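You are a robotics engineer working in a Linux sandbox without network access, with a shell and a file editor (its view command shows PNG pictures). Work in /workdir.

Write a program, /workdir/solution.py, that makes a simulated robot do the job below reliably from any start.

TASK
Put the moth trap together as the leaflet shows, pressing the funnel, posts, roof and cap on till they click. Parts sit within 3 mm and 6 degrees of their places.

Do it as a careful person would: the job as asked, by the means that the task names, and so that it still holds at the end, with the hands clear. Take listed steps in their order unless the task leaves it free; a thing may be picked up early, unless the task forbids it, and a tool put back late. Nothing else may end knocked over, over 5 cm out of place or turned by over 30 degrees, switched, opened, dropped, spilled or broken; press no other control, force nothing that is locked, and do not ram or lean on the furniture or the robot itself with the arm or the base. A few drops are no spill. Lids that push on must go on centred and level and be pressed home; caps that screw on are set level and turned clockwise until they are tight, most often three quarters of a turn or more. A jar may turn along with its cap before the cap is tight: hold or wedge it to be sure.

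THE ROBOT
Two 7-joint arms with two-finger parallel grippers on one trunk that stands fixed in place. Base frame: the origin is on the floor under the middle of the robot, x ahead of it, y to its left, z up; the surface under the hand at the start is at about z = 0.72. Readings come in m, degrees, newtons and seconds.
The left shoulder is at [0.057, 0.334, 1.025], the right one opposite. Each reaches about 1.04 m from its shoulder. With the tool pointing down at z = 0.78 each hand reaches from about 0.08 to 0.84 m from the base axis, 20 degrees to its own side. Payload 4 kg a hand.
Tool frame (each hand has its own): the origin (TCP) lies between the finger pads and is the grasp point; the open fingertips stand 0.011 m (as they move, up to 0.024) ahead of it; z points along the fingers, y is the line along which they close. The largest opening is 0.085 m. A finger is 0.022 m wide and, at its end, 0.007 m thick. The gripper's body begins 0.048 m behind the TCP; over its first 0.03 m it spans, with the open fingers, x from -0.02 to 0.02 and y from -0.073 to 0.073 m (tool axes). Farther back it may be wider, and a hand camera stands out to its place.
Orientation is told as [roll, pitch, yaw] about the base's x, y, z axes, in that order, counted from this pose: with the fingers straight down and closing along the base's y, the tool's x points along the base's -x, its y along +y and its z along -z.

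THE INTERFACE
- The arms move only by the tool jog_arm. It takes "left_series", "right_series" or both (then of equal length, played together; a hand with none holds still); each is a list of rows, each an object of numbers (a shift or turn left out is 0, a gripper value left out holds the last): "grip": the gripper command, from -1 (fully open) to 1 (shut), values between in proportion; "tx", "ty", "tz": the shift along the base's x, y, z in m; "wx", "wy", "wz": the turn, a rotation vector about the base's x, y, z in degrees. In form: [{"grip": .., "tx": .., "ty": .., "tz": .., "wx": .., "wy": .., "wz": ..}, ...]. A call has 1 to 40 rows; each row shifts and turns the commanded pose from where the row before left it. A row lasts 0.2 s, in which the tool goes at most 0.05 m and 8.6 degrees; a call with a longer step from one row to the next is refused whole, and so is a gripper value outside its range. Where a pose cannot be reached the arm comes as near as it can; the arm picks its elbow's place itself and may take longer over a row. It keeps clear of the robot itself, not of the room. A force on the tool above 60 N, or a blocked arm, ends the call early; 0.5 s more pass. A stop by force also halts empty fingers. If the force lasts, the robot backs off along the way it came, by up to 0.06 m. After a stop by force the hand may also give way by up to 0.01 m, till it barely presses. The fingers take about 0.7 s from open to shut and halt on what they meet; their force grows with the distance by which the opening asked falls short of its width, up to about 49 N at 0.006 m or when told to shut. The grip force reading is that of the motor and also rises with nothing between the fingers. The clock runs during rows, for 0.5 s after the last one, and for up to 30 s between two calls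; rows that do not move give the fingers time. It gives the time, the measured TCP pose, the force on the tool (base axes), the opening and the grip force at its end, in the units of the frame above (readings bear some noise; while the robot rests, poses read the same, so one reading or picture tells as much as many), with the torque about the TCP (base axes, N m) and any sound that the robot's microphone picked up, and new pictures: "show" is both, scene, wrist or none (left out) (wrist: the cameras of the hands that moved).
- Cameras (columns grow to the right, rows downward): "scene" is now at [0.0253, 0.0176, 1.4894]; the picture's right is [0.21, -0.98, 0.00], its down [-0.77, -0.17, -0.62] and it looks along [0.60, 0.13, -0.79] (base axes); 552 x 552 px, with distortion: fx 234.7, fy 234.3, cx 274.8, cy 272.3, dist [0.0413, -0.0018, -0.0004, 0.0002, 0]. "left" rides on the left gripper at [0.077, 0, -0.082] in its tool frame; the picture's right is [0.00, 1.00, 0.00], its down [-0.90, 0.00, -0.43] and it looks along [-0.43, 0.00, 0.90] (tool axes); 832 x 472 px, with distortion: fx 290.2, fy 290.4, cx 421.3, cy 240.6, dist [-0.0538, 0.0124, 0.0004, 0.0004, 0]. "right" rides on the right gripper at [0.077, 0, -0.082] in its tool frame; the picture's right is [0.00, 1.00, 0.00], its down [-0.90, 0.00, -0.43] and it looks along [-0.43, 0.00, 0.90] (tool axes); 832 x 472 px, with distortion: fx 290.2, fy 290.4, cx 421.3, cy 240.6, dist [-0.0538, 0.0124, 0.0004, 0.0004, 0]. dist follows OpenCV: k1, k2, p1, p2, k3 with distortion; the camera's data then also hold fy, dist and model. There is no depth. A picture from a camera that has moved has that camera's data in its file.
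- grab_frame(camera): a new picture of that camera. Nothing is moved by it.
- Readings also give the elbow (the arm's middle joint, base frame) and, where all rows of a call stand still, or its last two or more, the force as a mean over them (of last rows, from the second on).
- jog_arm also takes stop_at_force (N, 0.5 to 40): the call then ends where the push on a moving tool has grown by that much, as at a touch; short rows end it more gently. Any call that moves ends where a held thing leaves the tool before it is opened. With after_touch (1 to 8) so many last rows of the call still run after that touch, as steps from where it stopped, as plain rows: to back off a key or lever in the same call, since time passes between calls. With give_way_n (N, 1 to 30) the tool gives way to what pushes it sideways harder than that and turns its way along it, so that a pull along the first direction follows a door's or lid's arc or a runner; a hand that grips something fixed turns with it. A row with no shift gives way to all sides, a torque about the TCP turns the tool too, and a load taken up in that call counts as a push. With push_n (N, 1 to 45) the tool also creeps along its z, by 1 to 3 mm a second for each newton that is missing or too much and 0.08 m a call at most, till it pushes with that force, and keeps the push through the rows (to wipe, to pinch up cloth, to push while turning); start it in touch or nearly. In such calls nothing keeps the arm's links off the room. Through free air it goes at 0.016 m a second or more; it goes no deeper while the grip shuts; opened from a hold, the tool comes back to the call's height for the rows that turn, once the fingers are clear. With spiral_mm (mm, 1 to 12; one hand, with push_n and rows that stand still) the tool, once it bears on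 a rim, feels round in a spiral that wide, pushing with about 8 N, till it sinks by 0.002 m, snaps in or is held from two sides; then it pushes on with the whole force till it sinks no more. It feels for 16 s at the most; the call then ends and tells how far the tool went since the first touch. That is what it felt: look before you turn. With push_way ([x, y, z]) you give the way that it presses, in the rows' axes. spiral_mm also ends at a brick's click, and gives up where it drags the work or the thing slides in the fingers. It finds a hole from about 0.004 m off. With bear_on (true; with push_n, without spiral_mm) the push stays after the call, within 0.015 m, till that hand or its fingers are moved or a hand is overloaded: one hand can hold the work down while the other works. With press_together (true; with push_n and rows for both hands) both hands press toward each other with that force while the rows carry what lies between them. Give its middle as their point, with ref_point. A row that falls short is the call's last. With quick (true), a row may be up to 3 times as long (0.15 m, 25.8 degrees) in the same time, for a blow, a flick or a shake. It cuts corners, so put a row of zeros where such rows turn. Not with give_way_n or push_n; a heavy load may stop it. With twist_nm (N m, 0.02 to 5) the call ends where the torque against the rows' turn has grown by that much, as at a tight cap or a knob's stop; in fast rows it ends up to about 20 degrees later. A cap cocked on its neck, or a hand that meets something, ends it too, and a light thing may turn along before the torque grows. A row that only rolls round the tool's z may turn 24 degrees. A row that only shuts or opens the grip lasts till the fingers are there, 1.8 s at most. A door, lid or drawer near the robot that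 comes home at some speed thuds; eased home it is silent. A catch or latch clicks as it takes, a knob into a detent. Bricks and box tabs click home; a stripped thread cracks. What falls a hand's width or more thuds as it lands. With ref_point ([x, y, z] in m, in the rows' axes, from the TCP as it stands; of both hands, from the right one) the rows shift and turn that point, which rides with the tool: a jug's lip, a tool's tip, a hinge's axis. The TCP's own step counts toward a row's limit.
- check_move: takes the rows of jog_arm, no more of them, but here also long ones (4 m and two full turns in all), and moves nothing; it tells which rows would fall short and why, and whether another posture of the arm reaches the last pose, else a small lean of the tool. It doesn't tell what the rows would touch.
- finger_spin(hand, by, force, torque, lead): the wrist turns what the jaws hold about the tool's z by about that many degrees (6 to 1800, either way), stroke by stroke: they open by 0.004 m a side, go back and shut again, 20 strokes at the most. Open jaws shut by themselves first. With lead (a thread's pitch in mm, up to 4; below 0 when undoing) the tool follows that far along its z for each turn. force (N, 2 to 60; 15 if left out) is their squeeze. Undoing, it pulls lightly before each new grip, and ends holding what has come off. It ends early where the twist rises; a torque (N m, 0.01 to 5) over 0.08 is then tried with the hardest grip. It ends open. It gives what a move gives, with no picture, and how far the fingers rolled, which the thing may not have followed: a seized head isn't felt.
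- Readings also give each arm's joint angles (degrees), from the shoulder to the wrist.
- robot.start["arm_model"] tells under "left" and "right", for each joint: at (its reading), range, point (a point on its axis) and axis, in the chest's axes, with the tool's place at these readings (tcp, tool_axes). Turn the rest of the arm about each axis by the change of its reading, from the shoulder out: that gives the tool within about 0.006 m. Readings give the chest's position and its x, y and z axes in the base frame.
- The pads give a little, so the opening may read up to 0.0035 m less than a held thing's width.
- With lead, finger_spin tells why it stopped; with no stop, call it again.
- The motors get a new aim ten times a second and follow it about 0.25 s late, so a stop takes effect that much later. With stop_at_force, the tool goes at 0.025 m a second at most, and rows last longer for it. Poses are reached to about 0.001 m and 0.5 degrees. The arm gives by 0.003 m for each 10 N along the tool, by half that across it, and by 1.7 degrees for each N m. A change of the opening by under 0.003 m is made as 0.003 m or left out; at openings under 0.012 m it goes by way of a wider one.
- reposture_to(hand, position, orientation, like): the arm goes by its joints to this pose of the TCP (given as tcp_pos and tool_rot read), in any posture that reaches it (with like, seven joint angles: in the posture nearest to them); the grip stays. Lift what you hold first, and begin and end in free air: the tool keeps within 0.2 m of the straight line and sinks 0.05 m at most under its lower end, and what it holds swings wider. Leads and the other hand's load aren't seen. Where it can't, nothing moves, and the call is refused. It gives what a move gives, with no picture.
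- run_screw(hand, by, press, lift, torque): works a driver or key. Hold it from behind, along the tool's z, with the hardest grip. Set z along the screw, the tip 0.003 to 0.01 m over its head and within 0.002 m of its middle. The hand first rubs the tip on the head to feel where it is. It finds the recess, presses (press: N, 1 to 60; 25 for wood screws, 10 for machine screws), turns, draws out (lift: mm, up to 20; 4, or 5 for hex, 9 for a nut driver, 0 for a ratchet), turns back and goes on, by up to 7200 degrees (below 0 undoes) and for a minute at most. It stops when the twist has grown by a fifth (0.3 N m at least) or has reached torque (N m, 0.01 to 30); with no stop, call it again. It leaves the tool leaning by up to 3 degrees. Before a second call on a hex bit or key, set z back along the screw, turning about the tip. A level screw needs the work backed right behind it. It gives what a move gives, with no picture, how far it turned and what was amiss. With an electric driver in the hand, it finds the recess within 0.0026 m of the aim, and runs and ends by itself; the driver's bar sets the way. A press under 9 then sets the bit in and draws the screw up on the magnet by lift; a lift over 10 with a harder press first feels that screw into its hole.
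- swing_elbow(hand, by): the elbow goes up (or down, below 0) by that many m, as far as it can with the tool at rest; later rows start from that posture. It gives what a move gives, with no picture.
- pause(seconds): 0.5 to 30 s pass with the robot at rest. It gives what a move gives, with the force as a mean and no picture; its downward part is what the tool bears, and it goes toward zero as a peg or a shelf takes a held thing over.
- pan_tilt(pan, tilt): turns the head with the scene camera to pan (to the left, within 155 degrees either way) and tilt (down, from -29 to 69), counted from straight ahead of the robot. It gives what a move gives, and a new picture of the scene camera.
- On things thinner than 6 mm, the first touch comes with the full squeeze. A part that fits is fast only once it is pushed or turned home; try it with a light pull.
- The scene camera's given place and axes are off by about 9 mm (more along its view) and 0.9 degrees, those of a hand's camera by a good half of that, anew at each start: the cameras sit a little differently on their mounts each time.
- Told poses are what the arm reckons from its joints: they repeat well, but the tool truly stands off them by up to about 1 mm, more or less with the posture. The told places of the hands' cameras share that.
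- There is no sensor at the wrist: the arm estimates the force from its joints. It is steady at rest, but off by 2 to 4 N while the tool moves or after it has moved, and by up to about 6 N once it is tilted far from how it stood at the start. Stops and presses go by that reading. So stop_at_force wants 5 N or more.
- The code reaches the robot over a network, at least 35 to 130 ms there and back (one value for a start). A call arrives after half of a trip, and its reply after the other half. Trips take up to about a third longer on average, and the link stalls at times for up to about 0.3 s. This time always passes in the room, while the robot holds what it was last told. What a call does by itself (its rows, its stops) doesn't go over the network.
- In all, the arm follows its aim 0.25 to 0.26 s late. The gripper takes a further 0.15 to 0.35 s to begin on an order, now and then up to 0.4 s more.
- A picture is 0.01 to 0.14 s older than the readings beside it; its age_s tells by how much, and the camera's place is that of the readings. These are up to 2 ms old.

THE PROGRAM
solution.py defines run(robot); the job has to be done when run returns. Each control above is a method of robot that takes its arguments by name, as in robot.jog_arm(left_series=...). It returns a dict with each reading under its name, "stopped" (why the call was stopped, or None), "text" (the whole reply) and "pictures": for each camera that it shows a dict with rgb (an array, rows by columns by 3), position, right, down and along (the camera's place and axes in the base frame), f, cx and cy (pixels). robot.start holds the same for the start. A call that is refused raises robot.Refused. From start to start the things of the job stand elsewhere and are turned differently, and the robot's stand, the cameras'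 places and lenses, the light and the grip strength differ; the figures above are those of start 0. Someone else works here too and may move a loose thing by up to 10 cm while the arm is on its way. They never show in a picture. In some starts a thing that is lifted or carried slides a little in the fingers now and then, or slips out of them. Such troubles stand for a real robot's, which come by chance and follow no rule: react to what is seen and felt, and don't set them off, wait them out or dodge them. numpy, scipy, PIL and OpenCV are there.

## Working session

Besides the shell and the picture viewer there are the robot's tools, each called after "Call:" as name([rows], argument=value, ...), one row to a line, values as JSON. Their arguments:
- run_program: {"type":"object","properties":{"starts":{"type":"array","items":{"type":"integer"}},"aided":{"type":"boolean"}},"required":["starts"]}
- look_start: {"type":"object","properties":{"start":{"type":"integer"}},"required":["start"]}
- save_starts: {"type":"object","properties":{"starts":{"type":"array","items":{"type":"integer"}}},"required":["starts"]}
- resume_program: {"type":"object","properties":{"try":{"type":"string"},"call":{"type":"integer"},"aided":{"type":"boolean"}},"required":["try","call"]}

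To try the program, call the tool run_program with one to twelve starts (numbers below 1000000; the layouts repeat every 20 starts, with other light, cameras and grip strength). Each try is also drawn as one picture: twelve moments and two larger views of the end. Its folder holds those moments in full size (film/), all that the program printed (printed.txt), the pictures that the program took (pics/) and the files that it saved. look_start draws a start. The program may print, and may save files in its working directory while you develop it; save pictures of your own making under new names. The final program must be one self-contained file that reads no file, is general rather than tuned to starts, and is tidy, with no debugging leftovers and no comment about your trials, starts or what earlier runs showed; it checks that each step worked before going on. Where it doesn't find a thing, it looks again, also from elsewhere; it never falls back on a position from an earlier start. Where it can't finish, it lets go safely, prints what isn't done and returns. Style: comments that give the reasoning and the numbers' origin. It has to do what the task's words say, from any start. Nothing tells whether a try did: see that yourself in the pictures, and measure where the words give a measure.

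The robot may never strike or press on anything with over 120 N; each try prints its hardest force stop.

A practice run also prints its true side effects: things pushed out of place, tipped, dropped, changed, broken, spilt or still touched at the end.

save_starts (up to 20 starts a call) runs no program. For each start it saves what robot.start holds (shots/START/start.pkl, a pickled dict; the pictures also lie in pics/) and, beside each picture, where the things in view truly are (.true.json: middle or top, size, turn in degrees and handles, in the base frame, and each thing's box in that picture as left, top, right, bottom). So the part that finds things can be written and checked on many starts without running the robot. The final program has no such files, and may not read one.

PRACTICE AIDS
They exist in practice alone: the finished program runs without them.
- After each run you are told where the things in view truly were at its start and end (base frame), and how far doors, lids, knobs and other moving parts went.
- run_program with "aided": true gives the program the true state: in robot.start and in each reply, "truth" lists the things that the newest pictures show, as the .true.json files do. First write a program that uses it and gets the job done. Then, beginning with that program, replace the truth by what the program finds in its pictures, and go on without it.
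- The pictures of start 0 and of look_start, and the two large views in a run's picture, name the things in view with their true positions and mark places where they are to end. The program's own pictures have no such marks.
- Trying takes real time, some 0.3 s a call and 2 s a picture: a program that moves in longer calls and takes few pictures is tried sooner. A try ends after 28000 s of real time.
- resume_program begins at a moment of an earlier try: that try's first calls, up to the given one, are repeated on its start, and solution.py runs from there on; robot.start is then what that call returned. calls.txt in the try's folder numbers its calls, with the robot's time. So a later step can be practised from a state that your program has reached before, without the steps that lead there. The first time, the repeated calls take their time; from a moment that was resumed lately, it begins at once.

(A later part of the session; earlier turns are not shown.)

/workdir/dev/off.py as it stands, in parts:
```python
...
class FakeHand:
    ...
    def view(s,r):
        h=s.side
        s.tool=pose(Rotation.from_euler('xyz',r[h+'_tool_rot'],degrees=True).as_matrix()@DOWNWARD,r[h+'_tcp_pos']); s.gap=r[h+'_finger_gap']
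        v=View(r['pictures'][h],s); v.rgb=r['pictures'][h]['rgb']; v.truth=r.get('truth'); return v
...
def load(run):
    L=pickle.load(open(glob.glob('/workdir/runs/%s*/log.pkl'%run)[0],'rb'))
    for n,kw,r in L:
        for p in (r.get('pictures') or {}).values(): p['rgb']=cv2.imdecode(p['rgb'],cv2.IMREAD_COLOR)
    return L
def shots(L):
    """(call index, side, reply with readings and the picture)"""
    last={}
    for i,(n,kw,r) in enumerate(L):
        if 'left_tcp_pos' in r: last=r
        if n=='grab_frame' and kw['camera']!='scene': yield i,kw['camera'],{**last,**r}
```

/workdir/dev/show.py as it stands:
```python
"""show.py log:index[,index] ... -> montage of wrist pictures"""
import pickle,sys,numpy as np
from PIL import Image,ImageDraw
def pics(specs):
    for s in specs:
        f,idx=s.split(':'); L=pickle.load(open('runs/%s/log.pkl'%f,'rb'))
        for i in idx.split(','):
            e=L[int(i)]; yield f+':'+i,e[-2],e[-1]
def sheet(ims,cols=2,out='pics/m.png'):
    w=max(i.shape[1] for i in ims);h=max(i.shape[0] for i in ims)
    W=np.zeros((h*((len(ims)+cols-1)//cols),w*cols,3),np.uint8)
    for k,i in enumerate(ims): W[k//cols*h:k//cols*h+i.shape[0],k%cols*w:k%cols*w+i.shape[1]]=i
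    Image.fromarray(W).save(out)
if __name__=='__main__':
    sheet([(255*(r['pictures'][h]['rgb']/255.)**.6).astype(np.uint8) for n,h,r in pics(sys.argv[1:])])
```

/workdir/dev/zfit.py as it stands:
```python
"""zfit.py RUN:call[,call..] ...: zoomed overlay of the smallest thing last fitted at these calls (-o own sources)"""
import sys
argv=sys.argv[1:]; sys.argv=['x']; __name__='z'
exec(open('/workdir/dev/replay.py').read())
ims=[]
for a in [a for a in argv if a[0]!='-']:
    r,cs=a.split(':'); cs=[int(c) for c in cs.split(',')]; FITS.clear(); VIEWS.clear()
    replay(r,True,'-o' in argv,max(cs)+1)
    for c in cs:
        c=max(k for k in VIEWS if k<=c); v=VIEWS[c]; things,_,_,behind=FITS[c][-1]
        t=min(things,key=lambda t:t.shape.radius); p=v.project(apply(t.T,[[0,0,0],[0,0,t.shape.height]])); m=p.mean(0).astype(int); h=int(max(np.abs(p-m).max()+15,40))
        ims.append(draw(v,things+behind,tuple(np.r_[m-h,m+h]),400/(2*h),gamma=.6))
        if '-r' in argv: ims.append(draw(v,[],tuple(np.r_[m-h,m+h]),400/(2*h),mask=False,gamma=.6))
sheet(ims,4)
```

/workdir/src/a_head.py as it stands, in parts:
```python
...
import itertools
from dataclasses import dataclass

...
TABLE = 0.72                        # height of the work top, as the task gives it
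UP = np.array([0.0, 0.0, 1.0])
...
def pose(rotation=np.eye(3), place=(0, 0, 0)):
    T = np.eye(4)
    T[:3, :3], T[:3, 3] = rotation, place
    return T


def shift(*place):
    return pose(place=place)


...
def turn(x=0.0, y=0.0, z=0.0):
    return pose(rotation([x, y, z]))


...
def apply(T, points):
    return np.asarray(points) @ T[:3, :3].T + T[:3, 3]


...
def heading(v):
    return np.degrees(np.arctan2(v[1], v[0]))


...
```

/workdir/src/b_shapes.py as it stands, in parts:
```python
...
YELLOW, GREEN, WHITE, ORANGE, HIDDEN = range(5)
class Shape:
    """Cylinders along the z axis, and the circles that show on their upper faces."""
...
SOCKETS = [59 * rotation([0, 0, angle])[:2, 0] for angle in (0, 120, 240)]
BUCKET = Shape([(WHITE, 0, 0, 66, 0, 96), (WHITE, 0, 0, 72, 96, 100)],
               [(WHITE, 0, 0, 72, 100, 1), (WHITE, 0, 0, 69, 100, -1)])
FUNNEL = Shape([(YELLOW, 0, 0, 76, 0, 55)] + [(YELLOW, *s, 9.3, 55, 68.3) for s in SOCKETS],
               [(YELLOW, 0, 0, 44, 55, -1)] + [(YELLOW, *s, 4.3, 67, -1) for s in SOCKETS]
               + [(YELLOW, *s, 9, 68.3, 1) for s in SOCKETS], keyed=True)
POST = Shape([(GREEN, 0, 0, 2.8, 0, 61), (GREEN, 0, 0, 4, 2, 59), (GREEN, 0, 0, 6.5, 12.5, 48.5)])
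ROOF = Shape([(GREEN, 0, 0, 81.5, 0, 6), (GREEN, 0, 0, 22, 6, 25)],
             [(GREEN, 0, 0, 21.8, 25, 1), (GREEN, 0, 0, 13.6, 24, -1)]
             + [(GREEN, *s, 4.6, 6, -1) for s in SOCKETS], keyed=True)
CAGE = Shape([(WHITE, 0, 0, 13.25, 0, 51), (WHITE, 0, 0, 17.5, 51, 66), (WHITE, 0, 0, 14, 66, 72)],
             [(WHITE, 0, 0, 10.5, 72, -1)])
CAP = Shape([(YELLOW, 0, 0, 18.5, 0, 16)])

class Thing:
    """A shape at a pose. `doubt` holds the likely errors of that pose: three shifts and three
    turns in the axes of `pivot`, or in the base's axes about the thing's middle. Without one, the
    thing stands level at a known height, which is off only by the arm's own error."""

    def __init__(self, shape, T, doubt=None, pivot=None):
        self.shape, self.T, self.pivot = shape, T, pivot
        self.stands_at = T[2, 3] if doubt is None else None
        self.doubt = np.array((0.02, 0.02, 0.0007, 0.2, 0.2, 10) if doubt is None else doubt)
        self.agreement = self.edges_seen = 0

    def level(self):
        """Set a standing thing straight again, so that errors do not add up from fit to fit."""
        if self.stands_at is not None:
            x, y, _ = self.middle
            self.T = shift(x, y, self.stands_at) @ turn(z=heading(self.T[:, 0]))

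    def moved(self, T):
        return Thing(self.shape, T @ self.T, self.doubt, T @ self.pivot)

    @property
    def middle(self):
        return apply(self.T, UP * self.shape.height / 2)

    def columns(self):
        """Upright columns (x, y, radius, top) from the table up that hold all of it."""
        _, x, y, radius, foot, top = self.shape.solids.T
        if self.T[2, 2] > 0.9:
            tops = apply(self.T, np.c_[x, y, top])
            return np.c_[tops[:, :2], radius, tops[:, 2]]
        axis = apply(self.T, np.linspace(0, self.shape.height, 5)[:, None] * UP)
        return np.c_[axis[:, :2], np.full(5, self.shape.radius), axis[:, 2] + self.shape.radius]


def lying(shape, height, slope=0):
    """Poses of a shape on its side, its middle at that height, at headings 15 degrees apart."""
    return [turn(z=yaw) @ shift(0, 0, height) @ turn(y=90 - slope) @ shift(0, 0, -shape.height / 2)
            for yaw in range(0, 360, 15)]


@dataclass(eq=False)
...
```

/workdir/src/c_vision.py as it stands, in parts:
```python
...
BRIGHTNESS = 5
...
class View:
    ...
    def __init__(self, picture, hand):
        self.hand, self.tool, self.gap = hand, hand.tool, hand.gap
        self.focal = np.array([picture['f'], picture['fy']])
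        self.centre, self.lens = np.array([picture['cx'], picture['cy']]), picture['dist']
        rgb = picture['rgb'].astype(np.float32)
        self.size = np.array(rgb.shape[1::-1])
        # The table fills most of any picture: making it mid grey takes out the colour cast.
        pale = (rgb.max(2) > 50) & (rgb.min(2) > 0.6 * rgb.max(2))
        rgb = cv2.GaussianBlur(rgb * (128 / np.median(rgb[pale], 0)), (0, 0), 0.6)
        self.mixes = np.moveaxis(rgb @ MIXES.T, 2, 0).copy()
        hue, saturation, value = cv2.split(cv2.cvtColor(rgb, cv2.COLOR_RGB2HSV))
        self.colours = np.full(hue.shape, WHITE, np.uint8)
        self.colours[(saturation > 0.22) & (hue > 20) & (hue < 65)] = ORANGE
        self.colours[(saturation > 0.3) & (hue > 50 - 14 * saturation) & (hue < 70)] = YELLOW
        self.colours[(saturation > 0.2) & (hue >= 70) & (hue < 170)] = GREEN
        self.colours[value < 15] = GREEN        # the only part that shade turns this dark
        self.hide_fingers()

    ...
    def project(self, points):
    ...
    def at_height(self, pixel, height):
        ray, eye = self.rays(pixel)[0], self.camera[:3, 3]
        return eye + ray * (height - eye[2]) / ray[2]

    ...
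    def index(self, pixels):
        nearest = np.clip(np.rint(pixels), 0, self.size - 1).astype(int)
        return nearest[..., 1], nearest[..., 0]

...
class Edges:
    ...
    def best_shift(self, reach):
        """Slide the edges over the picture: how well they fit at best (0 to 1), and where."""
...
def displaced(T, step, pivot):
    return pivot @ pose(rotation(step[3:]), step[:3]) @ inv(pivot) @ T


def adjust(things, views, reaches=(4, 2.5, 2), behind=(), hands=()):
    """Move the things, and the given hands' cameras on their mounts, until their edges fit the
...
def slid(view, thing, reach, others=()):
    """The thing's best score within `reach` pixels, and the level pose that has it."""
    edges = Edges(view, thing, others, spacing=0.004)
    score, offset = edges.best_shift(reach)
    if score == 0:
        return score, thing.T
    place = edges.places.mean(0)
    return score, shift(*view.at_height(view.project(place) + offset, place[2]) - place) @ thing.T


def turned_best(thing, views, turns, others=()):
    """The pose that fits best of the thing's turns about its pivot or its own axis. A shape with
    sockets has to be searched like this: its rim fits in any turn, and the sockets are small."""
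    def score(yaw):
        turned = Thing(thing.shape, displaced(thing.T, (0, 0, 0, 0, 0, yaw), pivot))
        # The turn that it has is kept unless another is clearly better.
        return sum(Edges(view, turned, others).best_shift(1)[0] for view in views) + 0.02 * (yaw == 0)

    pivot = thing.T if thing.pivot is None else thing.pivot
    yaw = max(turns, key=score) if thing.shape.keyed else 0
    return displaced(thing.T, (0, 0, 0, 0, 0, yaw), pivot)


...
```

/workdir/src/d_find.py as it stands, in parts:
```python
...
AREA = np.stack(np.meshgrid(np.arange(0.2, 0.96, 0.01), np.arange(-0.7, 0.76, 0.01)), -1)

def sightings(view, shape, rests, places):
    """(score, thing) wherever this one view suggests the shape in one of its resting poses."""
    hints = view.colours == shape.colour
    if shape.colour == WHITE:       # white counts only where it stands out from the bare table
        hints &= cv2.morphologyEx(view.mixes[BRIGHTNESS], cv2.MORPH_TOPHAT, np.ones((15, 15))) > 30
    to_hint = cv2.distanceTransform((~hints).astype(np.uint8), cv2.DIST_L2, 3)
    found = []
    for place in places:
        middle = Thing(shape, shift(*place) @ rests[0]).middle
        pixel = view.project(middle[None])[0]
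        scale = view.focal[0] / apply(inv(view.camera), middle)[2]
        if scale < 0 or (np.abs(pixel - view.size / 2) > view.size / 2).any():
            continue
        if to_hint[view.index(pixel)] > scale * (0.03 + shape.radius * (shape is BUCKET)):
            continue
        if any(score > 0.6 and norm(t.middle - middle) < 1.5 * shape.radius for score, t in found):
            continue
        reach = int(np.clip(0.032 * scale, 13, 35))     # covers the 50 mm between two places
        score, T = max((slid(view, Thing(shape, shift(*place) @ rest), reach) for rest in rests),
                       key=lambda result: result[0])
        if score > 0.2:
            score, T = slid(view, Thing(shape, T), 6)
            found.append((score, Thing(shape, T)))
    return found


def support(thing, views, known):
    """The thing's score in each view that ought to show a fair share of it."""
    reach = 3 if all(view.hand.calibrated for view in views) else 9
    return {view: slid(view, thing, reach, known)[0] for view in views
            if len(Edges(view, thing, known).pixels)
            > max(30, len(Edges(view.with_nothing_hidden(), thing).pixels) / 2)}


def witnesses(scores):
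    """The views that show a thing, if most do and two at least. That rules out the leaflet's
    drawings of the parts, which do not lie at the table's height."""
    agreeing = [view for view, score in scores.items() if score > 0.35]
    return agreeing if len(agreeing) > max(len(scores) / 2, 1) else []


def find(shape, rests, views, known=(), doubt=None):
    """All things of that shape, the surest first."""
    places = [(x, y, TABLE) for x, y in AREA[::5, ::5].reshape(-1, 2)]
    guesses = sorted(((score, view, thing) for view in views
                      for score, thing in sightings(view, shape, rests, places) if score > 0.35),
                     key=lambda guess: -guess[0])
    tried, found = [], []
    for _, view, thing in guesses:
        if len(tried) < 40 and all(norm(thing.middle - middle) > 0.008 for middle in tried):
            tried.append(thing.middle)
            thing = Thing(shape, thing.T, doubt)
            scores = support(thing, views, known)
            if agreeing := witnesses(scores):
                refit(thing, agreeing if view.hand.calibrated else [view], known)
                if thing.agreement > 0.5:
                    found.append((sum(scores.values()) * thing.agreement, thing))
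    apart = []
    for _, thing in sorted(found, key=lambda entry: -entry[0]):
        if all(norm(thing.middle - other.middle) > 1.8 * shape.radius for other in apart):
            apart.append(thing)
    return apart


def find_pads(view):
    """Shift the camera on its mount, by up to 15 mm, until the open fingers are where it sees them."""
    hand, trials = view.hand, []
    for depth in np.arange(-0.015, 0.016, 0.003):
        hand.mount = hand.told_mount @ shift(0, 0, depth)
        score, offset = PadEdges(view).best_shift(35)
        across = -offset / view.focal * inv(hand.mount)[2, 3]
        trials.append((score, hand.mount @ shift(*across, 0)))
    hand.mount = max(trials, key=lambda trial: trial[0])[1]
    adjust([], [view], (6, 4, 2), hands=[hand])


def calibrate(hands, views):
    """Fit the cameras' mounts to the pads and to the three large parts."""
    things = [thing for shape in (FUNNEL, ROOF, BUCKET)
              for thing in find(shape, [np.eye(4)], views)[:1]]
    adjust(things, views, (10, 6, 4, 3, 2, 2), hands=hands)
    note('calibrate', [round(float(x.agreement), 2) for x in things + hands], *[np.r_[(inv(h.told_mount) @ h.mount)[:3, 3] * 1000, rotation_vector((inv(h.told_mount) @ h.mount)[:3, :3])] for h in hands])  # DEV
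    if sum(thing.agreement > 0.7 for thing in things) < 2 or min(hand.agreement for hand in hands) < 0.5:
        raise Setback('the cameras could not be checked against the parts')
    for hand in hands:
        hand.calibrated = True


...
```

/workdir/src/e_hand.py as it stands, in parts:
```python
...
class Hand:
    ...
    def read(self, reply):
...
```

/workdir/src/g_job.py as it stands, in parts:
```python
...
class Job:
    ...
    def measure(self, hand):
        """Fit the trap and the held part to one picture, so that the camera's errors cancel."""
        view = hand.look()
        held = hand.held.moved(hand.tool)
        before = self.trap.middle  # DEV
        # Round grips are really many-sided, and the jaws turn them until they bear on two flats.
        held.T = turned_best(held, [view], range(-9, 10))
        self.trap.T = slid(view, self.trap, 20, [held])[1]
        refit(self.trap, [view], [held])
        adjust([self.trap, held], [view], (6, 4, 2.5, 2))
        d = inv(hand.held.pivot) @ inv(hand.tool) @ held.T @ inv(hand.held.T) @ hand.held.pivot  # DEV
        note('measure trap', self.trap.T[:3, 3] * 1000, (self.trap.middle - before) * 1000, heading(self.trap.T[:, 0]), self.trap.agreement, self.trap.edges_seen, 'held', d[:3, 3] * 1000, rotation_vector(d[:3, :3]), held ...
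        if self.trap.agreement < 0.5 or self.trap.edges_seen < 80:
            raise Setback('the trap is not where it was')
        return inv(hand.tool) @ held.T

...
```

View /workdir/pics/m.png

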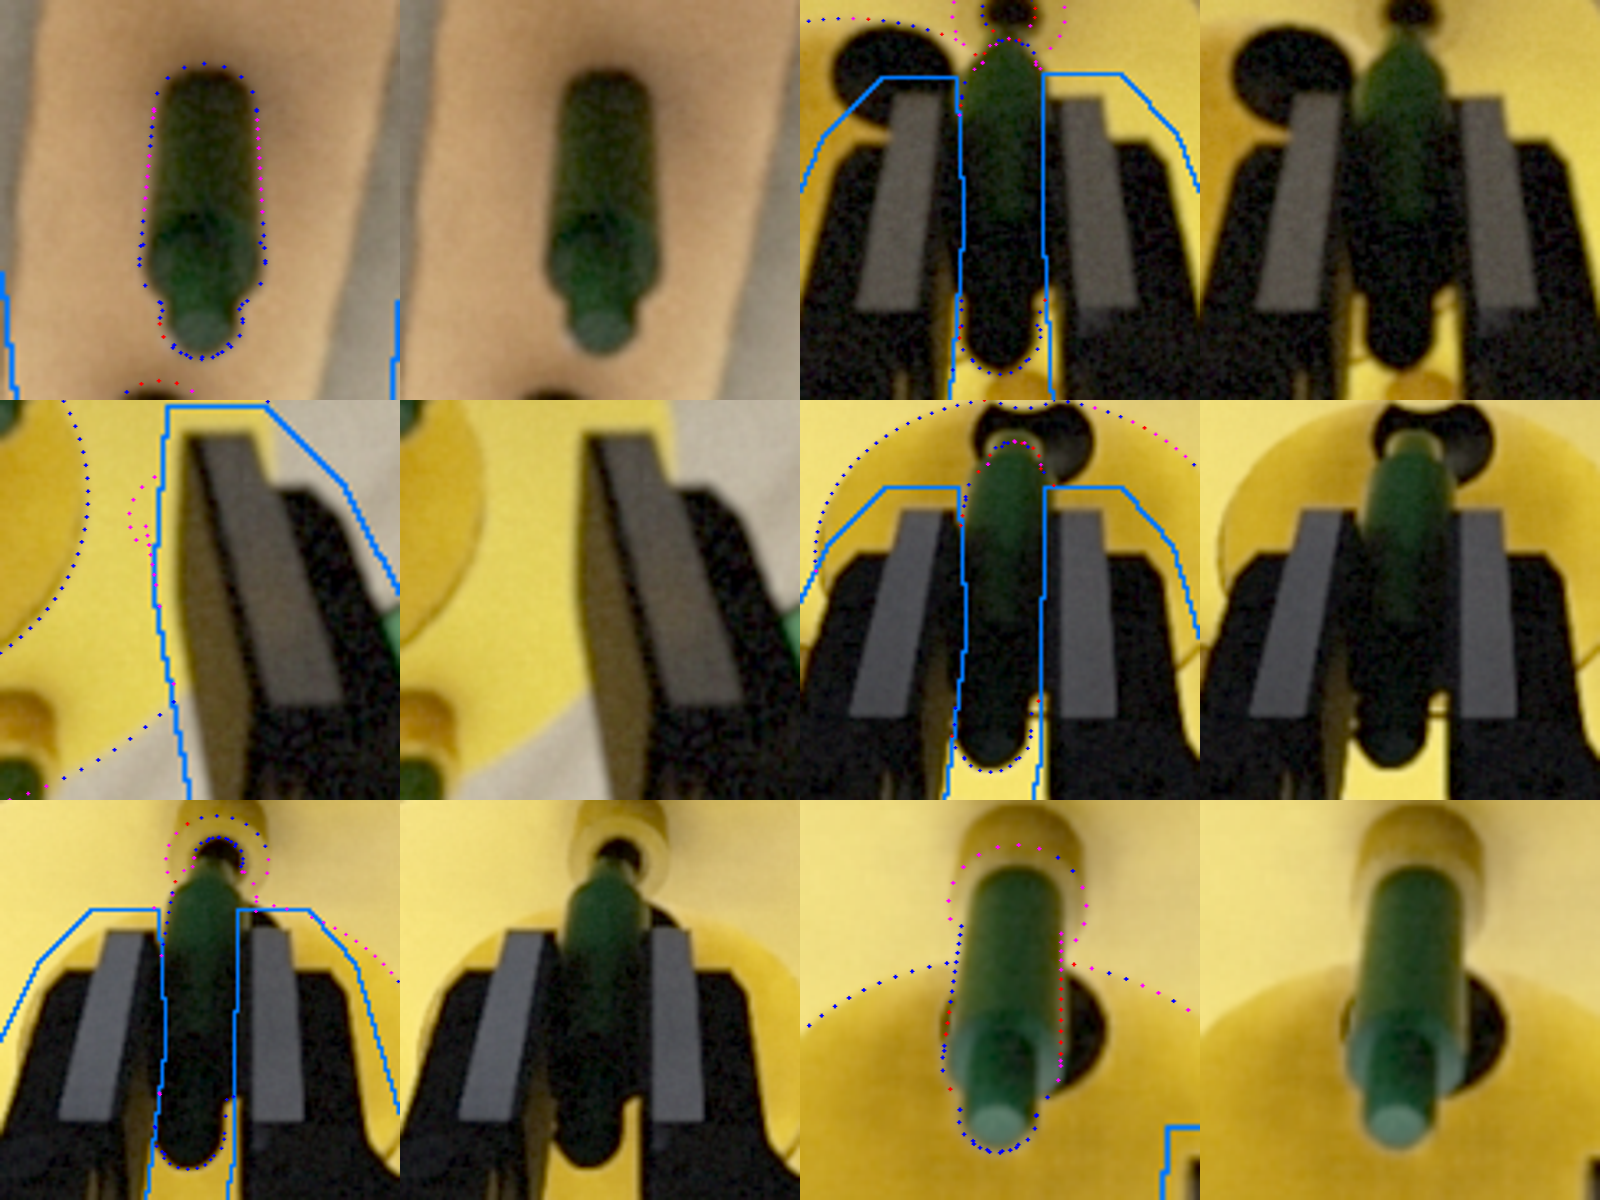

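```bash
cd /workdir && export OMP_NUM_THREADS=1 OPENBLAS_NUM_THREADS=1
grep -h " down " runs/01[689]*/notes.txt | awk '{print ($3>6)?"miss":"ok"}' | sort | uniq -c
for f in runs/01[689]*/notes.txt; do awk -v f=$f '/ plan /{p=$3" "$4} / down /{if($3>5)print f,p,$0}' $f; done | cut -c1-120
python - <<'E'
exec(open('/workdir/dev/off.py').read())
for run_,c,box in (('019_start54',100,None),('019_start50',225,None)):
    L=load(run_); last=None
    for i,s,r in shots(L):
        if i in(c-1,c):
            v=FakeHand(s).view(r); rgb=v.rgb.astype(np.float32)
            pale=(rgb.max(2)>50)&(rgb.min(2)>.6*rgb.max(2)); rgb=cv2.GaussianBlur(rgb*(128/np.median(rgb[pale],0)),(0,0),.6)
            hsv=cv2.cvtColor(rgb,cv2.COLOR_RGB2HSV)
            t=min([t for t in r['truth'] if 'post' in t['name'] and 'rack' not in t['name']],key=lambda t:norm(np.array(t['centre'])-v.tool[:3,3]))
            p=v.project(np.array([t['centre']]))[0].astype(int); print(i,p)
            print(np.c_[hsv[p[1],p[0]-24:p[0]+24:2]*(1,100,1),v.colours[p[1],p[0]-24:p[0]+24:2]].astype(int).T)
E
```

```text
     27 miss
    106 ok
runs/016_start43/notes.txt post 1 88 down 10.86 [ 0.06  0.58 10.86] [ 0.2 -0.6  1.4]
runs/016_start43/notes.txt roof right 182 down 14.13 [ 0.15  1.12 14.13] [0.2 0.  0.6]
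runs/016_start43/notes.txt lure cage 218 down 50.75 [ 0.47 -0.02 50.75] [1.3 0.3 1. ]
runs/016_start43/notes.txt lure cage 229 down 51.05 [ 0.09  0.15 51.04] [ 0.8 -1.   1.5]
runs/016_start43/notes.txt lure cage 240 down 51.13 [-0.    0.24 51.14] [ 1.4 -0.7  0.6]
runs/016_start44/notes.txt post 1 93 down 10.39 [-0.01  0.39 10.39] [-1.2  1.1  1.8]
runs/016_start46/notes.txt post 1 106 down 11.27 [ 0.37  0.12 11.27] [ 2.  -0.5  0. ]
runs/016_start46/notes.txt post 2 185 down 12.39 [ 0.6   0.28 12.39] [ 1.6 -1.4  0.9]
runs/016_start47/notes.txt post 1 103 down 11.38 [ 1.14 -0.26 11.38] [ 0.  -1.7  0.4]
runs/016_start48/notes.txt funnel left 64 down 7.43 [-0.06  0.04  7.38] [ 1.7  1.3 -0.6]
runs/016_start48/notes.txt post 1 111 down 12.59 [ 0.18  0.17 12.59] [-2.5  0.4  0.7]
runs/016_start48/notes.txt post 1 122 down 12.29 [ 0.38 -0.3  12.29] [-1.1 -1.4  2.8]
runs/016_start48/notes.txt post 1 133 down 12.42 [-0.64  1.22 12.42] [-1.9 -0.3  2.3]
runs/016_start48/notes.txt post 1 144 down 12.21 [ 0.9  -0.96 12.22] [-1.   0.8  0.7]
runs/016_start48/notes.txt post 3 250 down 10.47 [-0.18 -0.21 10.48] [-2.3  0.6  1.5]
runs/016_start48/notes.txt post 3 261 down 10.19 [-0.24  0.57 10.19] [-0.3 -2.6 -0.6]
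runs/016_start49/notes.txt post 3 186 down 11.18 [ 0.24  0.21 11.18] [ 0.1 -0.4  2.6]
runs/018_start45/notes.txt roof right 190 down 12.34 [-0.18 -0.11 12.34] [0.1 0.4 1.5]
runs/019_start50/notes.txt post 3 199 down 10.84 [-0.22 -0.31 10.84] [ 1.8  0.5 -0.1]
runs/019_start50/notes.txt post 3 207 down 10.79 [ 0.31  0.26 10.79] [ 1.1  0.  -0.7]
runs/019_start51/notes.txt post 1 88 down 11.27 [ 0.21 -0.17 11.27] [-1.3  0.7  1.4]
runs/019_start52/notes.txt funnel left 69 down 8.42 [ 1.01 -0.6   8.46] [-1.5  3.  -0.9]
runs/019_start52/notes.txt post 1 117 down 11.41 [-0.41  0.07 11.4 ] [-1.9 -0.4  1.4]
runs/019_start53/notes.txt post 1 109 down 11.22 [ 0.08 -0.1  11.22] [ 0.4 -0.4 -0.1]
runs/019_start54/notes.txt lure cage 229 down 48.65 [ 0.71 -0.63 48.65] [ 0.5 -1.4 -0.5]
runs/019_start55/notes.txt post 1 109 down 11.35 [ 0.63  0.34 11.35] [0.1 1.1 1.1]
runs/019_start57/notes.txt post 1 105 down 11.19 [ 0.83  0.55 11.19] [-2.   0.6  1.9]
99 [418 252]
[[ 27  26  27  26  28  39  63  81  87  86  78  88  78  74  67  46  31  27  28  28  29  28  28  28]
 [ 47  47  48  49  46  51  65  61  87  85  95  60  76  68  92  78  53  49  49  48  48  49  46  45]
 [126 120 115 111  98  58  25  20  14  10   9  11  11  13  15  28  66  92  98 101 106 109 115 122]
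 [  3   3   3   3   3   3   0   1   1   1   1   1   1   1   0   0   3   3   3   3   3   3   3   3]]
224 [423 245]
[[ 49  56  79  95 105 112 119 113 105  87  66  51  49  48  48  48  49  49  49  50  50  50  49  49]
 [ 56  66  75  69  64  69  69  68  66  81  91  64  51  56  59  58  58  57  57  57  58  58  58  58]
 [208 106  55  44  38  30  26  24  26  26  35 105 210 222 223 224 224 224 225 226 222 222 224 224]
 [  0   0   1   1   1   1   1   1   1   1   0   0   0   0   0   0   0   0   0   0   0   0   0   0]]
```

```bash
cd /workdir && for r in 019_start51 019_start52 019_start53 019_start55 019_start57 016_start43; do echo == $r; awk '/ plan post 1/{on=1} / inspect /{on=0} on&&/plan|measure|down|gripped/' runs/$r/notes.txt | sed 's/measure trap//' | cut -c1-150; done; echo; awk '/ plan lure/{on=1} / inspect /{on=0} on&&/plan|measure|down|gripped/' runs/016_start43/notes.txt | sed 's/measure trap//'| cut -c1-150
```

```text
== 019_start51
70 plan post 1 left 5.58 [  0.45  -0.12   0.78  59.82 -10.4    6.     0.  ] [  0.71   0.12   0.92 149.3   -6.21 -10.18   0.  ]
82 gripped 12.8 [-0.58  0.3  -0.49]
84  [671.72  80.61 720.26] [0.82 0.75 0.26] 44.2 0.76 177 held [-0.1  -0.12  0.64] [ 0.46 -0.49  0.01] 0.89 25
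86  [671.57  80.34 720.36] [-0.18 -0.35  0.36] 44.05 0.83 175 held [-0.13  0.06  0.66] [-0.02 -0.5   0.  ] 0.77 24
88 down 11.27 [ 0.21 -0.17 11.27] [-1.3  0.7  1.4]
91  [671.67  80.3  720.31] [0.1  0.06 0.31] 43.87 0.82 186 held [-0.07  0.06  0.76] [-0.17 -0.1  -0.  ] 0.81 26
93  [671.55  81.1  720.48] [-0.09  0.73  0.48] 43.88 0.79 173 held [-0.15 -0.13  0.56] [ 0.57 -0.76  0.01] 0.82 23
99 down 1.28 [1.01 0.68 1.28] [-0.8  1.2  1. ]
== 019_start52
99 plan post 1 right 1.67 [  0.53  -0.27   0.78 -75.04   0.04  -0.03   0.  ] [  0.45  -0.07   0.92 -60.04  -0.11   0.13   0.  ]
110 gripped 12.9 [-0.41  0.72  1.05]
112  [389.7  -82.38 719.66] [ 1.28  0.1  -0.34] 14.93 0.86 281 held [-0.19  0.04 -0.28] [-0.31 -0.09 -0.  ] 0.61 27
114  [390.03 -82.28 719.81] [ 0.4   0.23 -0.19] 15.04 0.84 269 held [-0.28  0.04 -0.74] [-0.21 -1.75 -0.02] 0.71 29
117 down 11.41 [-0.41  0.07 11.4 ] [-1.9 -0.4  1.4]
120  [389.71 -82.21 719.95] [-0.34 -0.02 -0.05] 14.99 0.89 289 held [-0.19  0.05 -0.3 ] [-0.35 -0.03 -0.  ] 0.58 26
122  [389.82 -82.76 719.77] [ 0.11 -0.49 -0.23] 15.07 0.83 268 held [-0.26  0.07 -0.66] [-0.34 -1.48 -0.03] 0.71 29
128 down 1.23 [ 0.92 -0.02  1.22] [-2.8 -1.4  1.1]
== 019_start53
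88 plan post 1 right 1.65 [  0.49  -0.29   0.78 -89.98  -0.05  -0.02   0.  ] [  0.51  -0.01   0.92 -59.81  -0.22   0.1    0.  ]
99 gripped 12.9 [-0.31 -0.38 -0.38]
101  [449.71 -21.27 719.68] [ 0.27  0.35 -0.32] 15.2 0.93 307 held [-0.12  0.02  0.17] [-0.09 -0.03 -0.  ] 0.87 39
103  [449.52 -21.5  719.7 ] [-0.16 -0.14 -0.3 ] 15.29 0.9 291 held [-0.23 -0.01 -0.48] [-0.08 -2.21 -0.01] 0.74 32
109 down 11.22 [ 0.08 -0.1  11.22] [ 0.4 -0.4 -0.1]
112  [449.45 -21.61 719.64] [-0.05 -0.01 -0.36] 15.29 0.91 296 held [-0.13 -0.    0.01] [-0.13 -0.17 -0.  ] 0.91 41
114  [449.29 -21.35 720.06] [-0.16  0.18  0.06] 15.35 0.9 291 held [-0.17  0.04 -0.3 ] [-0.26 -1.53 -0.02] 0.73 33
120 down 1.13 [0.47 0.26 1.13] [ 0.4 -1.1  0.5]
== 019_start55
87 plan post 1 right 1.61 [  0.51  -0.23   0.78 -74.95  -0.    -0.04   0.  ] [  0.45  -0.02   0.92 -54.84  -0.16   0.01   0.  ]
99 gripped 12.5 [-0.4  -0.42 -1.15]
101  [389.83 -29.94 719.81] [ 1.06  0.16 -0.19] 5.05 0.94 309 held [-0.29 -0.4  -0.76] [ 1.04 -3.15  0.06] 0.6 24
103  [390.12 -29.99 719.54] [ 0.31  0.04 -0.46] 5.16 0.94 292 held [-0.16  0.05 -0.46] [-0.43 -1.95 -0.02] 0.71 29
109 down 11.35 [ 0.63  0.34 11.35] [0.1 1.1 1.1]
112  [390.02 -29.87 719.72] [-0.12 -0.01 -0.28] 5.08 0.95 307 held [-0.22 -0.04 -0.59] [-0.14 -2.53 -0.01] 0.64 25
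114  [389.85 -29.96 719.53] [-0.18 -0.04 -0.47] 5.2 0.94 285 held [ 0.26 -0.08  0.86] [-0.03  3.6  -0.  ] 0.68 32
120 down 0.41 [0.76 0.12 0.41] [-0.7 -1.   1.6]
== 019_start57
87 plan post 1 right 1.61 [  0.44  -0.2    0.78 -59.97  -0.04   0.03   0.  ] [  0.44  -0.08   0.92 -55.53  -0.09   0.17   0.  ]
95 gripped 12.8 [-0.04 -0.5  -1.17]
97  [448.28 -19.24 720.  ] [0.56 0.55 0.  ] -100.53 0.96 314 held [-0.09  0.   -0.22] [-0.06  0.04 -0.  ] 0.66 27
99  [448.8  -19.39 719.76] [ 0.41 -0.14 -0.24] -100.63 0.96 304 held [-0.19 -0.09 -0.58] [ 0.26 -1.47  0.01] 0.71 27
105 down 11.19 [ 0.83  0.55 11.19] [-2.   0.6  1.9]
108  [448.48 -18.88 719.87] [-0.19  0.47 -0.13] -100.53 0.97 314 held [-0.09  0.01 -0.26] [ 0.07 -0.03  0.  ] 0.67 28
110  [448.33 -19.28 719.99] [-0.19 -0.34 -0.01] -100.57 0.95 303 held [-0.16 -0.05 -0.55] [ 0.29 -1.24  0.01] 0.74 29
116 down 1.26 [ 0.22 -0.9   1.26] [ 0.  -0.5  0.4]
== 016_start43
70 plan post 1 right 1.71 [   0.46   -0.4     0.78 -105.     -0.02   -0.03    0.  ] [  0.48  -0.11   0.92 -60.13  -0.16  -0.04   0.  ]
78 gripped 12.7 [-0.34  0.04  0.56]
80  [ 428.95 -122.75  720.19] [ 0.86 -0.14  0.19] 14.72 0.9 295 held [-0.1  -0.06 -0.36] [-0.03 -0.5   0.  ] 0.73 27
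82  [ 428.81 -122.7   720.01] [-0.11  0.05  0.01] 14.84 0.88 282 held [-0.18 -0.09 -0.48] [-0.51 -2.01 -0.01] 0.63 22
88 down 10.86 [ 0.06  0.58 10.86] [ 0.2 -0.6  1.4]
91  [ 428.96 -122.28  720.1 ] [0.18 0.45 0.1 ] 15.16 0.95 312 held [-0.12 -0.13 -0.04] [-0.09 -0.32  0.  ] 0.74 28
93  [ 429.02 -122.15  719.92] [ 0.08  0.08 -0.08] 15.16 0.89 283 held [-0.25  0.01 -0.62] [-0.24 -1.99 -0.  ] 0.53 19
99 down 1.51 [ 0.15 -0.02  1.51] [0.1 0.2 2.5]

202 plan lure cage right 2.71 [  0.66  -0.     0.8   -0.84  -0.27 -12.27   0.  ] [  0.43  -0.12   0.96 -45.62  -8.41  -8.31   0.  ]
212 gripped 34.3 [ 0.51 -0.55  1.15]
214  [ 428.43 -118.77  720.49] [-0.53  0.25  0.49] 14.31 0.84 200 held [ 0.1  -0.26 -0.58] [ 0.72 -0.36  0.  ] 0.77 71
216  [ 428.74 -118.74  720.53] [0.1  0.05 0.53] 14.41 0.81 184 held [ 0.05 -0.26 -0.54] [ 0.76 -0.35  0.01] 0.73 67
218 down 50.75 [ 0.47 -0.02 50.75] [1.3 0.3 1. ]
221  [ 428.57 -118.77  720.43] [-0.02 -0.14  0.43] 14.38 0.83 195 held [ 0.05 -0.27 -0.53] [ 0.67 -0.3   0.  ] 0.74 68
223  [ 428.43 -118.84  720.49] [-0.16  0.01  0.49] 14.34 0.82 185 held [ 0.06 -0.25 -0.54] [ 0.75 -0.34  0.  ] 0.74 68
229 down 51.05 [ 0.09  0.15 51.04] [ 0.8 -1.   1.5]
232  [ 428.65 -118.9   720.64] [ 0.26 -0.09  0.64] 14.36 0.84 199 held [ 0.04 -0.26 -0.51] [ 0.71 -0.31  0.  ] 0.79 73
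234  [ 428.85 -118.92  720.37] [ 0.06 -0.01  0.37] 14.36 0.81 186 held [ 0.04 -0.24 -0.53] [ 0.84 -0.36  0.  ] 0.75 69
240 down 51.13 [-0.    0.24 51.14] [ 1.4 -0.7  0.6]
243  [ 428.32 -118.93  720.68] [-0.36  0.04  0.68] 14.37 0.84 197 held [ 0.03 -0.27 -0.51] [ 0.68 -0.3   0.  ] 0.76 70
245  [ 428.98 -118.93  720.25] [0.51 0.08 0.25] 14.46 0.81 180 held [ 0.05 -0.26 -0.54] [ 0.76 -0.38  0.  ] 0.72 66
251 down 0.64 [ 1.61 -1.93  0.65] [ 0.5 -0.1  2.7]
```

```bash
cd /workdir && cp -r src /tmp/src_ctx3 && python - <<'E'
import re
def sub(f,a,b,n=1):
    s=open('src/'+f).read(); assert s.count(a)>=1,(f,a); assert n==0 or s.count(a)==n,(f,a,s.count(a)); open('src/'+f,'w').write(s.replace(a,b))

sub('a_head.py','from dataclasses import dataclass','from dataclasses import dataclass, replace')
# ---------------- shapes
s=open('src/b_shapes.py').read()
i=s.index('class Thing:')
s=s[:i]+'''class Thing:
    """A shape at a pose. `doubt` holds the likely errors of that pose: three shifts and three
    turns in the axes of `pivot`, or in the base's axes about the thing's middle. Without one, the
    thing stands level at a known height, which is off only by the arm's own error."""

    def __init__(self, shape, T=np.eye(4), doubt=None, pivot=None):
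        self.shape, self.T, self.pivot = shape, T, pivot
        self.stands_at = T[2, 3] if doubt is None else None
        self.doubt = np.array((0.02, 0.02, 0.0007, 0.2, 0.2, 10) if doubt is None else doubt)
        self.agreement = self.edges_seen = 0

    def level(self):
        """Set a standing thing straight again, so that errors do not add up from fit to fit."""
        if self.stands_at is not None:
            x, y, _ = self.middle
            self.T = shift(x, y, self.stands_at) @ turn(z=heading(self.T[:, 0]))

    def moved(self, T):
        return Thing(self.shape, T @ self.T, self.doubt if self.stands_at is None else None,
                     None if self.pivot is None else T @ self.pivot)

    def reversed(self):
        """The same with its ends swapped."""
        return Thing(self.shape, self.T @ shift(0, 0, self.shape.height) @ turn(x=180), self.doubt)

    @property
    def middle(self):
        return apply(self.T, UP * self.shape.height / 2)

    @property
    def lies(self):
        return self.T[2, 2] < 0.7

    def columns(self):
        """Upright columns (x, y, radius, top) from the table up that hold all of it."""
        _, x, y, radius, foot, top = self.shape.solids.T
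        if not self.lies:
            tops = apply(self.T, np.c_[x, y, top])
            return np.c_[tops[:, :2], radius, tops[:, 2] + radius * norm(self.T[:2, 2])]
        axis = apply(self.T, np.linspace(0, self.shape.height, 5)[:, None] * UP)
        return np.c_[axis[:, :2], np.full(5, self.shape.radius), axis[:, 2] + self.shape.radius]


def lying(shape, height, slope=0, headings=360):
    """A shape on its side with its middle at that height, every 15 degrees round. It may rest on
    the edge of something, so neither height nor slope is sure."""
    side = shift(0, 0, height) @ turn(y=90 - slope) @ shift(0, 0, -shape.height / 2)
    return [Thing(shape, turn(z=yaw) @ side, (0.02, 0.02, 0.002, 2, 2, 15))
            for yaw in range(0, headings, 15)]


def turned(frames, step):
    return [turn(z=yaw) @ frame for frame in frames for yaw in range(0, 360, step)]


@dataclass(eq=False)
class Part:
    """How a part may be found, held and fitted."""
    name: str
    shape: Shape
    grips: list                 # frames of the places to hold: z along them, y across the jaws
    width: float                # what the jaws close on
    floor: float                # the lowest that a fingertip may go on it
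    seat: tuple = (0, 0, 0)     # its foot in the finished trap, from the bucket's foot
    depth: float = 0.0          # how far above its seat it rests if it misses the opening
    face: tuple = ()            # the jaws' gap and the height at which their tips can press on it
    clicks: bool = True
    upright: Thing = None       # how it stands on the table, if not simply on its foot
    fallen: tuple = ()          # how it may lie after a fall

    def by_its_ends(self):
        """Held from end to end, a lying part can be taken from beside something tall."""
        middle = shift(0, 0, self.shape.height / 2) @ turn(x=90)
        return replace(self, grips=turned([middle, middle @ turn(z=180)], 90),
                       width=self.shape.height, floor=-1)


def parts_in_order():
    """The bucket, then the other parts in the leaflet's order."""
    def all_round(height):
        return turned([shift(0, 0, height)], 15)

    # The bucket is held by its wall, which leans out by 5.7 degrees.
    wall = [shift(0, 0.0693, 0.088) @ turn(x=-5.7) @ turn(z=yaw) for yaw in (0, 180)]
    # The funnel is too wide for the jaws. A boss closed on radially bears its weight squarely.
    boss = [shift(0.059, 0, 0.062) @ turn(z=yaw) for yaw in (90, 270)]
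    # The rack hides a post's lower pin and holds it 7.5 mm off the table.
    racked = Shape(np.maximum(POST.solids, [0, 0, 0, 0, 0.0125, 0]), scale=1)
    posts = [Part(f'post {k + 1}', POST, all_round(0.04), width=0.013, floor=0.022,
                  seat=(*socket / 1000, 0.147), depth=0.012, face=(0, 0.061),
                  upright=Thing(racked, shift(0, 0, 0.0075)),
                  fallen=lying(POST, 0.0065, headings=180)) for k, socket in enumerate(SOCKETS)]
    return [
        Part('bucket', BUCKET, turned(wall, 20), width=0.004, floor=0.07),
        Part('funnel', FUNNEL, turned(boss, 120), width=0.019, floor=0.0568,
             seat=(0, 0, 0.091), depth=0.009, face=(0.085, 0.055)),
        *posts,
        Part('roof', ROOF, all_round(0.017), width=0.044, floor=0.0085,
             seat=(0, 0, 0.1953), depth=0.0125, face=(0.028, 0.025)),
        Part('lure cage', CAGE, all_round(0.06), width=0.035, floor=0.0525,
             seat=(0, 0, 0.168), depth=0.052, face=(0.021, 0.072), clicks=False,
             fallen=lying(CAGE, 0.0163, slope=4.9)),
        Part('cap', CAP, all_round(0.009), width=0.037, floor=0.002,
             seat=(0, 0, 0.234), depth=0.006, face=(0, 0.016),
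             fallen=lying(CAP, 0.0185, headings=180))]

'''
open('src/b_shapes.py','w').write(s)

# ---------------- vision
sub('c_vision.py',"""        self.colours[(saturation > 0.2) & (hue >= 70) & (hue < 170)] = GREEN
""","""        # Glossy green mirrors the yellow and orange around it, which turns its dark flanks olive.
        self.colours[(saturation > 0.2) & (hue >= np.where(value < 60, 55, 70)) & (hue < 170)] = GREEN
""")
s=open('src/c_vision.py').read()
i=s.index('def turned_best')
s=s[:i]+'''SLIDE, TURN = np.eye(6)[[2, 5]]     # unit steps along and about a pivot's z axis


def searched(thing, views, step, amounts, others=()):
    """The pose that explains most edges, of those that many steps from the thing's own."""
    def evidence(amount):
        trial = Thing(thing.shape, displaced(thing.T, step * amount, pivot))
        total = sum(edges.best_shift(1)[0] * len(edges.pixels)
                    for edges in (Edges(view, trial, others) for view in views))
        return total + 2 * (amount == 0)        # it stays as it is unless that is clearly worse

    pivot = thing.T if thing.pivot is None else thing.pivot
    return displaced(thing.T, step * max(amounts, key=evidence), pivot)


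def refit(thing, views, others=()):
    """Fit a thing that is about in its place. The turn of one with sockets has to be searched for,
    because its rim fits in any turn and the sockets are small."""
    adjust([thing], views, (5, 3), others)
    if thing.shape.keyed:
        thing.T = searched(thing, views, TURN, np.arange(-60, 60, 1.5), others)
    adjust([thing], views, behind=others)

'''
open('src/c_vision.py','w').write(s)

# ---------------- find
s=open('src/d_find.py').read()
i=s.index('def sightings'); j=s.index('def support')
s=s[:i]+'''def sightings(view, rests):
    """(score, thing) wherever on the table this one view suggests one of the resting poses."""
    shape = rests[0].shape
    hints = view.colours == shape.colour
    if shape.colour == WHITE:       # white counts only where it stands out from the bare table
        hints &= cv2.morphologyEx(view.mixes[BRIGHTNESS], cv2.MORPH_TOPHAT, np.ones((15, 15))) > 30
    to_hint = cv2.distanceTransform((~hints).astype(np.uint8), cv2.DIST_L2, 3)
    found = []
    for x, y in AREA[::5, ::5].reshape(-1, 2):
        middle = rests[0].middle + (x, y, TABLE)
        pixel = view.project(middle[None])[0]
        scale = view.focal[0] / apply(inv(view.camera), middle)[2]
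        if scale < 0 or (np.abs(pixel - view.size / 2) > view.size / 2).any():
            continue
        if to_hint[view.index(pixel)] > scale * (0.03 + shape.radius * (shape is BUCKET)):
            continue
        if any(score > 0.6 and norm(t.middle - middle) < 1.5 * shape.radius for score, t in found):
            continue
        reach = int(np.clip(0.032 * scale, 13, 35))     # covers the 50 mm between two places
        score, thing = max((slid(view, rest.moved(shift(x, y, TABLE)), reach) for rest in rests),
                           key=lambda result: result[0])
        if score > 0.2:
            found.append(slid(view, thing, 6))
    return found


'''+s[j:]
i=s.index('def find('); j=s.index('def find_pads')
s=s[:i]+'''def overlap(thing, other):
    """Whether the two would take up the same room, so that one of them is a mistake."""
    _, x, y, radius, foot, top = other.shape.solids.T
    middle = apply(inv(other.T), thing.middle)
    room = min(thing.shape.radius, thing.shape.height / 2) / 2
    return np.any((np.hypot(middle[0] - x, middle[1] - y) < radius + room)
                  & (middle[2] > foot - room) & (middle[2] < top + room + 0.003))


def find(rests, views, known=()):
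    """All things that rest on the table in one of these ways, the surest first."""
    guesses = sorted(((score, view, thing) for view in views for score, thing in sightings(view, rests)
                      if score > 0.35 and not any(overlap(thing, other) for other in known)),
                     key=lambda guess: -guess[0])
    tried, found = [], []
    for _, view, thing in guesses:
        if len(tried) < 40 and all(norm(thing.middle - middle) > 0.008 for middle in tried):
            tried.append(thing.middle)
            if agreeing := witnesses(scores := support(thing, views, known)):
                refit(thing, agreeing if view.hand.calibrated else [view], known)
                thing.merit = thing.agreement * sum(scores.values()) / (len(scores) + 1)
                if thing.agreement > 0.5 and not any(overlap(thing, other) for other in known):
                    found.append(thing)
    return distinct(found)


def distinct(things):
    """Of things that are the same one seen twice, or seen in two ways, keep the best."""
    apart = []
    for thing in sorted(things, key=lambda thing: -thing.merit):
        if all(norm((thing.middle - other.middle)[:2]) > max(1.8 * thing.shape.radius, 0.02)
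               for other in apart):
            apart.append(thing)
    return apart


'''+s[j:]
s=s.replace("find(shape, [np.eye(4)], views)[:1]","find([Thing(shape)], views)[:1]")
open('src/d_find.py','w').write(s)
sub('b_shapes.py',"        self.agreement = self.edges_seen = 0\n","        self.agreement = self.edges_seen = self.merit = 0       # how well it fitted the pictures\n")
sub('c_vision.py','''    """The thing's best score within `reach` pixels, and the level pose that has it."""''','''    """The thing's best score within `reach` pixels, and the thing moved level to that place."""''')
sub('c_vision.py','        return score, thing.T\n','        return score, thing\n')
sub('c_vision.py',"    return score, shift(*view.at_height(view.project(place) + offset, place[2]) - place) @ thing.T","    return score, thing.moved(shift(*view.at_height(view.project(place) + offset, place[2]) - place))")
E
cat dev/bench.py
```

```text
"""bench.py RUN..: first survey of each log through the current sources, against the truth"""
exec(open('/workdir/dev/off.py').read())
from multiprocessing import Pool
def note(*a): pass
def survey(name):
    L=load(name); start=L[0][2]
    class Rb: pass
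    Rb.start=start
    job=Job(Rb); S=[]
    for i,s,r in shots(L):
        if S and s=='left' and S[-1][1]=='right' or len([1 for x in S if x[1]==s and x[2][s+'_finger_gap']<.01])>=(4 if len([1 for x in S if x[1]==s])==len([1 for x in S if x[1]==s and x[2][s+'_finger_gap']<.01]) else 3): break
        S.append((i,s,r))
    views=[]; truth={}
    for h in job.hands:
        own=[r for i,s,r in S if s==h.side]
        own=own[1:] if own[0][h.side+'_finger_gap']>.08 else [start]+own
        for k,r in enumerate(own):
            h.read({**r,'stopped':None,'text':''})
            if k==0: find_pads(View(r['pictures'][h.side],h)); h.pad=h.mount; h.pa=h.agreement
            v=View(r['pictures'][h.side],h); v.rgb=r['pictures'][h.side]['rgb']; views.append(v)
            for t in r.get('truth') or []: truth[(t['name'],tuple(t['centre']))]=t
    return job,views,list(truth.values())
def one(name):
    t0=time.process_time(); job,views,truth=survey(name); out=name+' pads %.2f %.2f'%tuple(h.pa for h in job.hands)
    try: calibrate(job.hands,views); job.find_trap(views); job.find_loose(views)
    except Setback as e: return out+' FAIL '+str(e)
    out+=' -> %.2f %.2f tcp-move %s'%(*[h.agreement for h in job.hands],[((inv(h.mount)-inv(h.pad))[:3,3]*1000).round(1) for h in job.hands])
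    T=true_things(truth); errs=[]
    for t in job.things():
        same=[x for x in T if abs(x.shape.radius-t.shape.radius)<1e-4]
        if not same: continue
        x=min(same,key=lambda x:norm(x.middle-t.middle)); d=(t.middle-x.middle)*1000
        errs.append('%.1f%s(%.0f)'%(norm(d[:2]),'/%.1f°'%wrapped(heading(t.T[:,0])-heading(x.T[:,0]),120) if t.shape.keyed else '',t.agreement*100))
    return out+' n=%d '%len(job.things())+' '.join(errs)+' cpu %.0f'%(time.process_time()-t0)
if __name__=='__main__':
    names=[p.split('/')[-2] for a in sys.argv[1:] for p in sorted(glob.glob('/workdir/runs/%s*/log.pkl'%a))]
    for line in Pool(2).imap(one,names): print(line.replace('array','').replace('_start',':'),flush=True)
```

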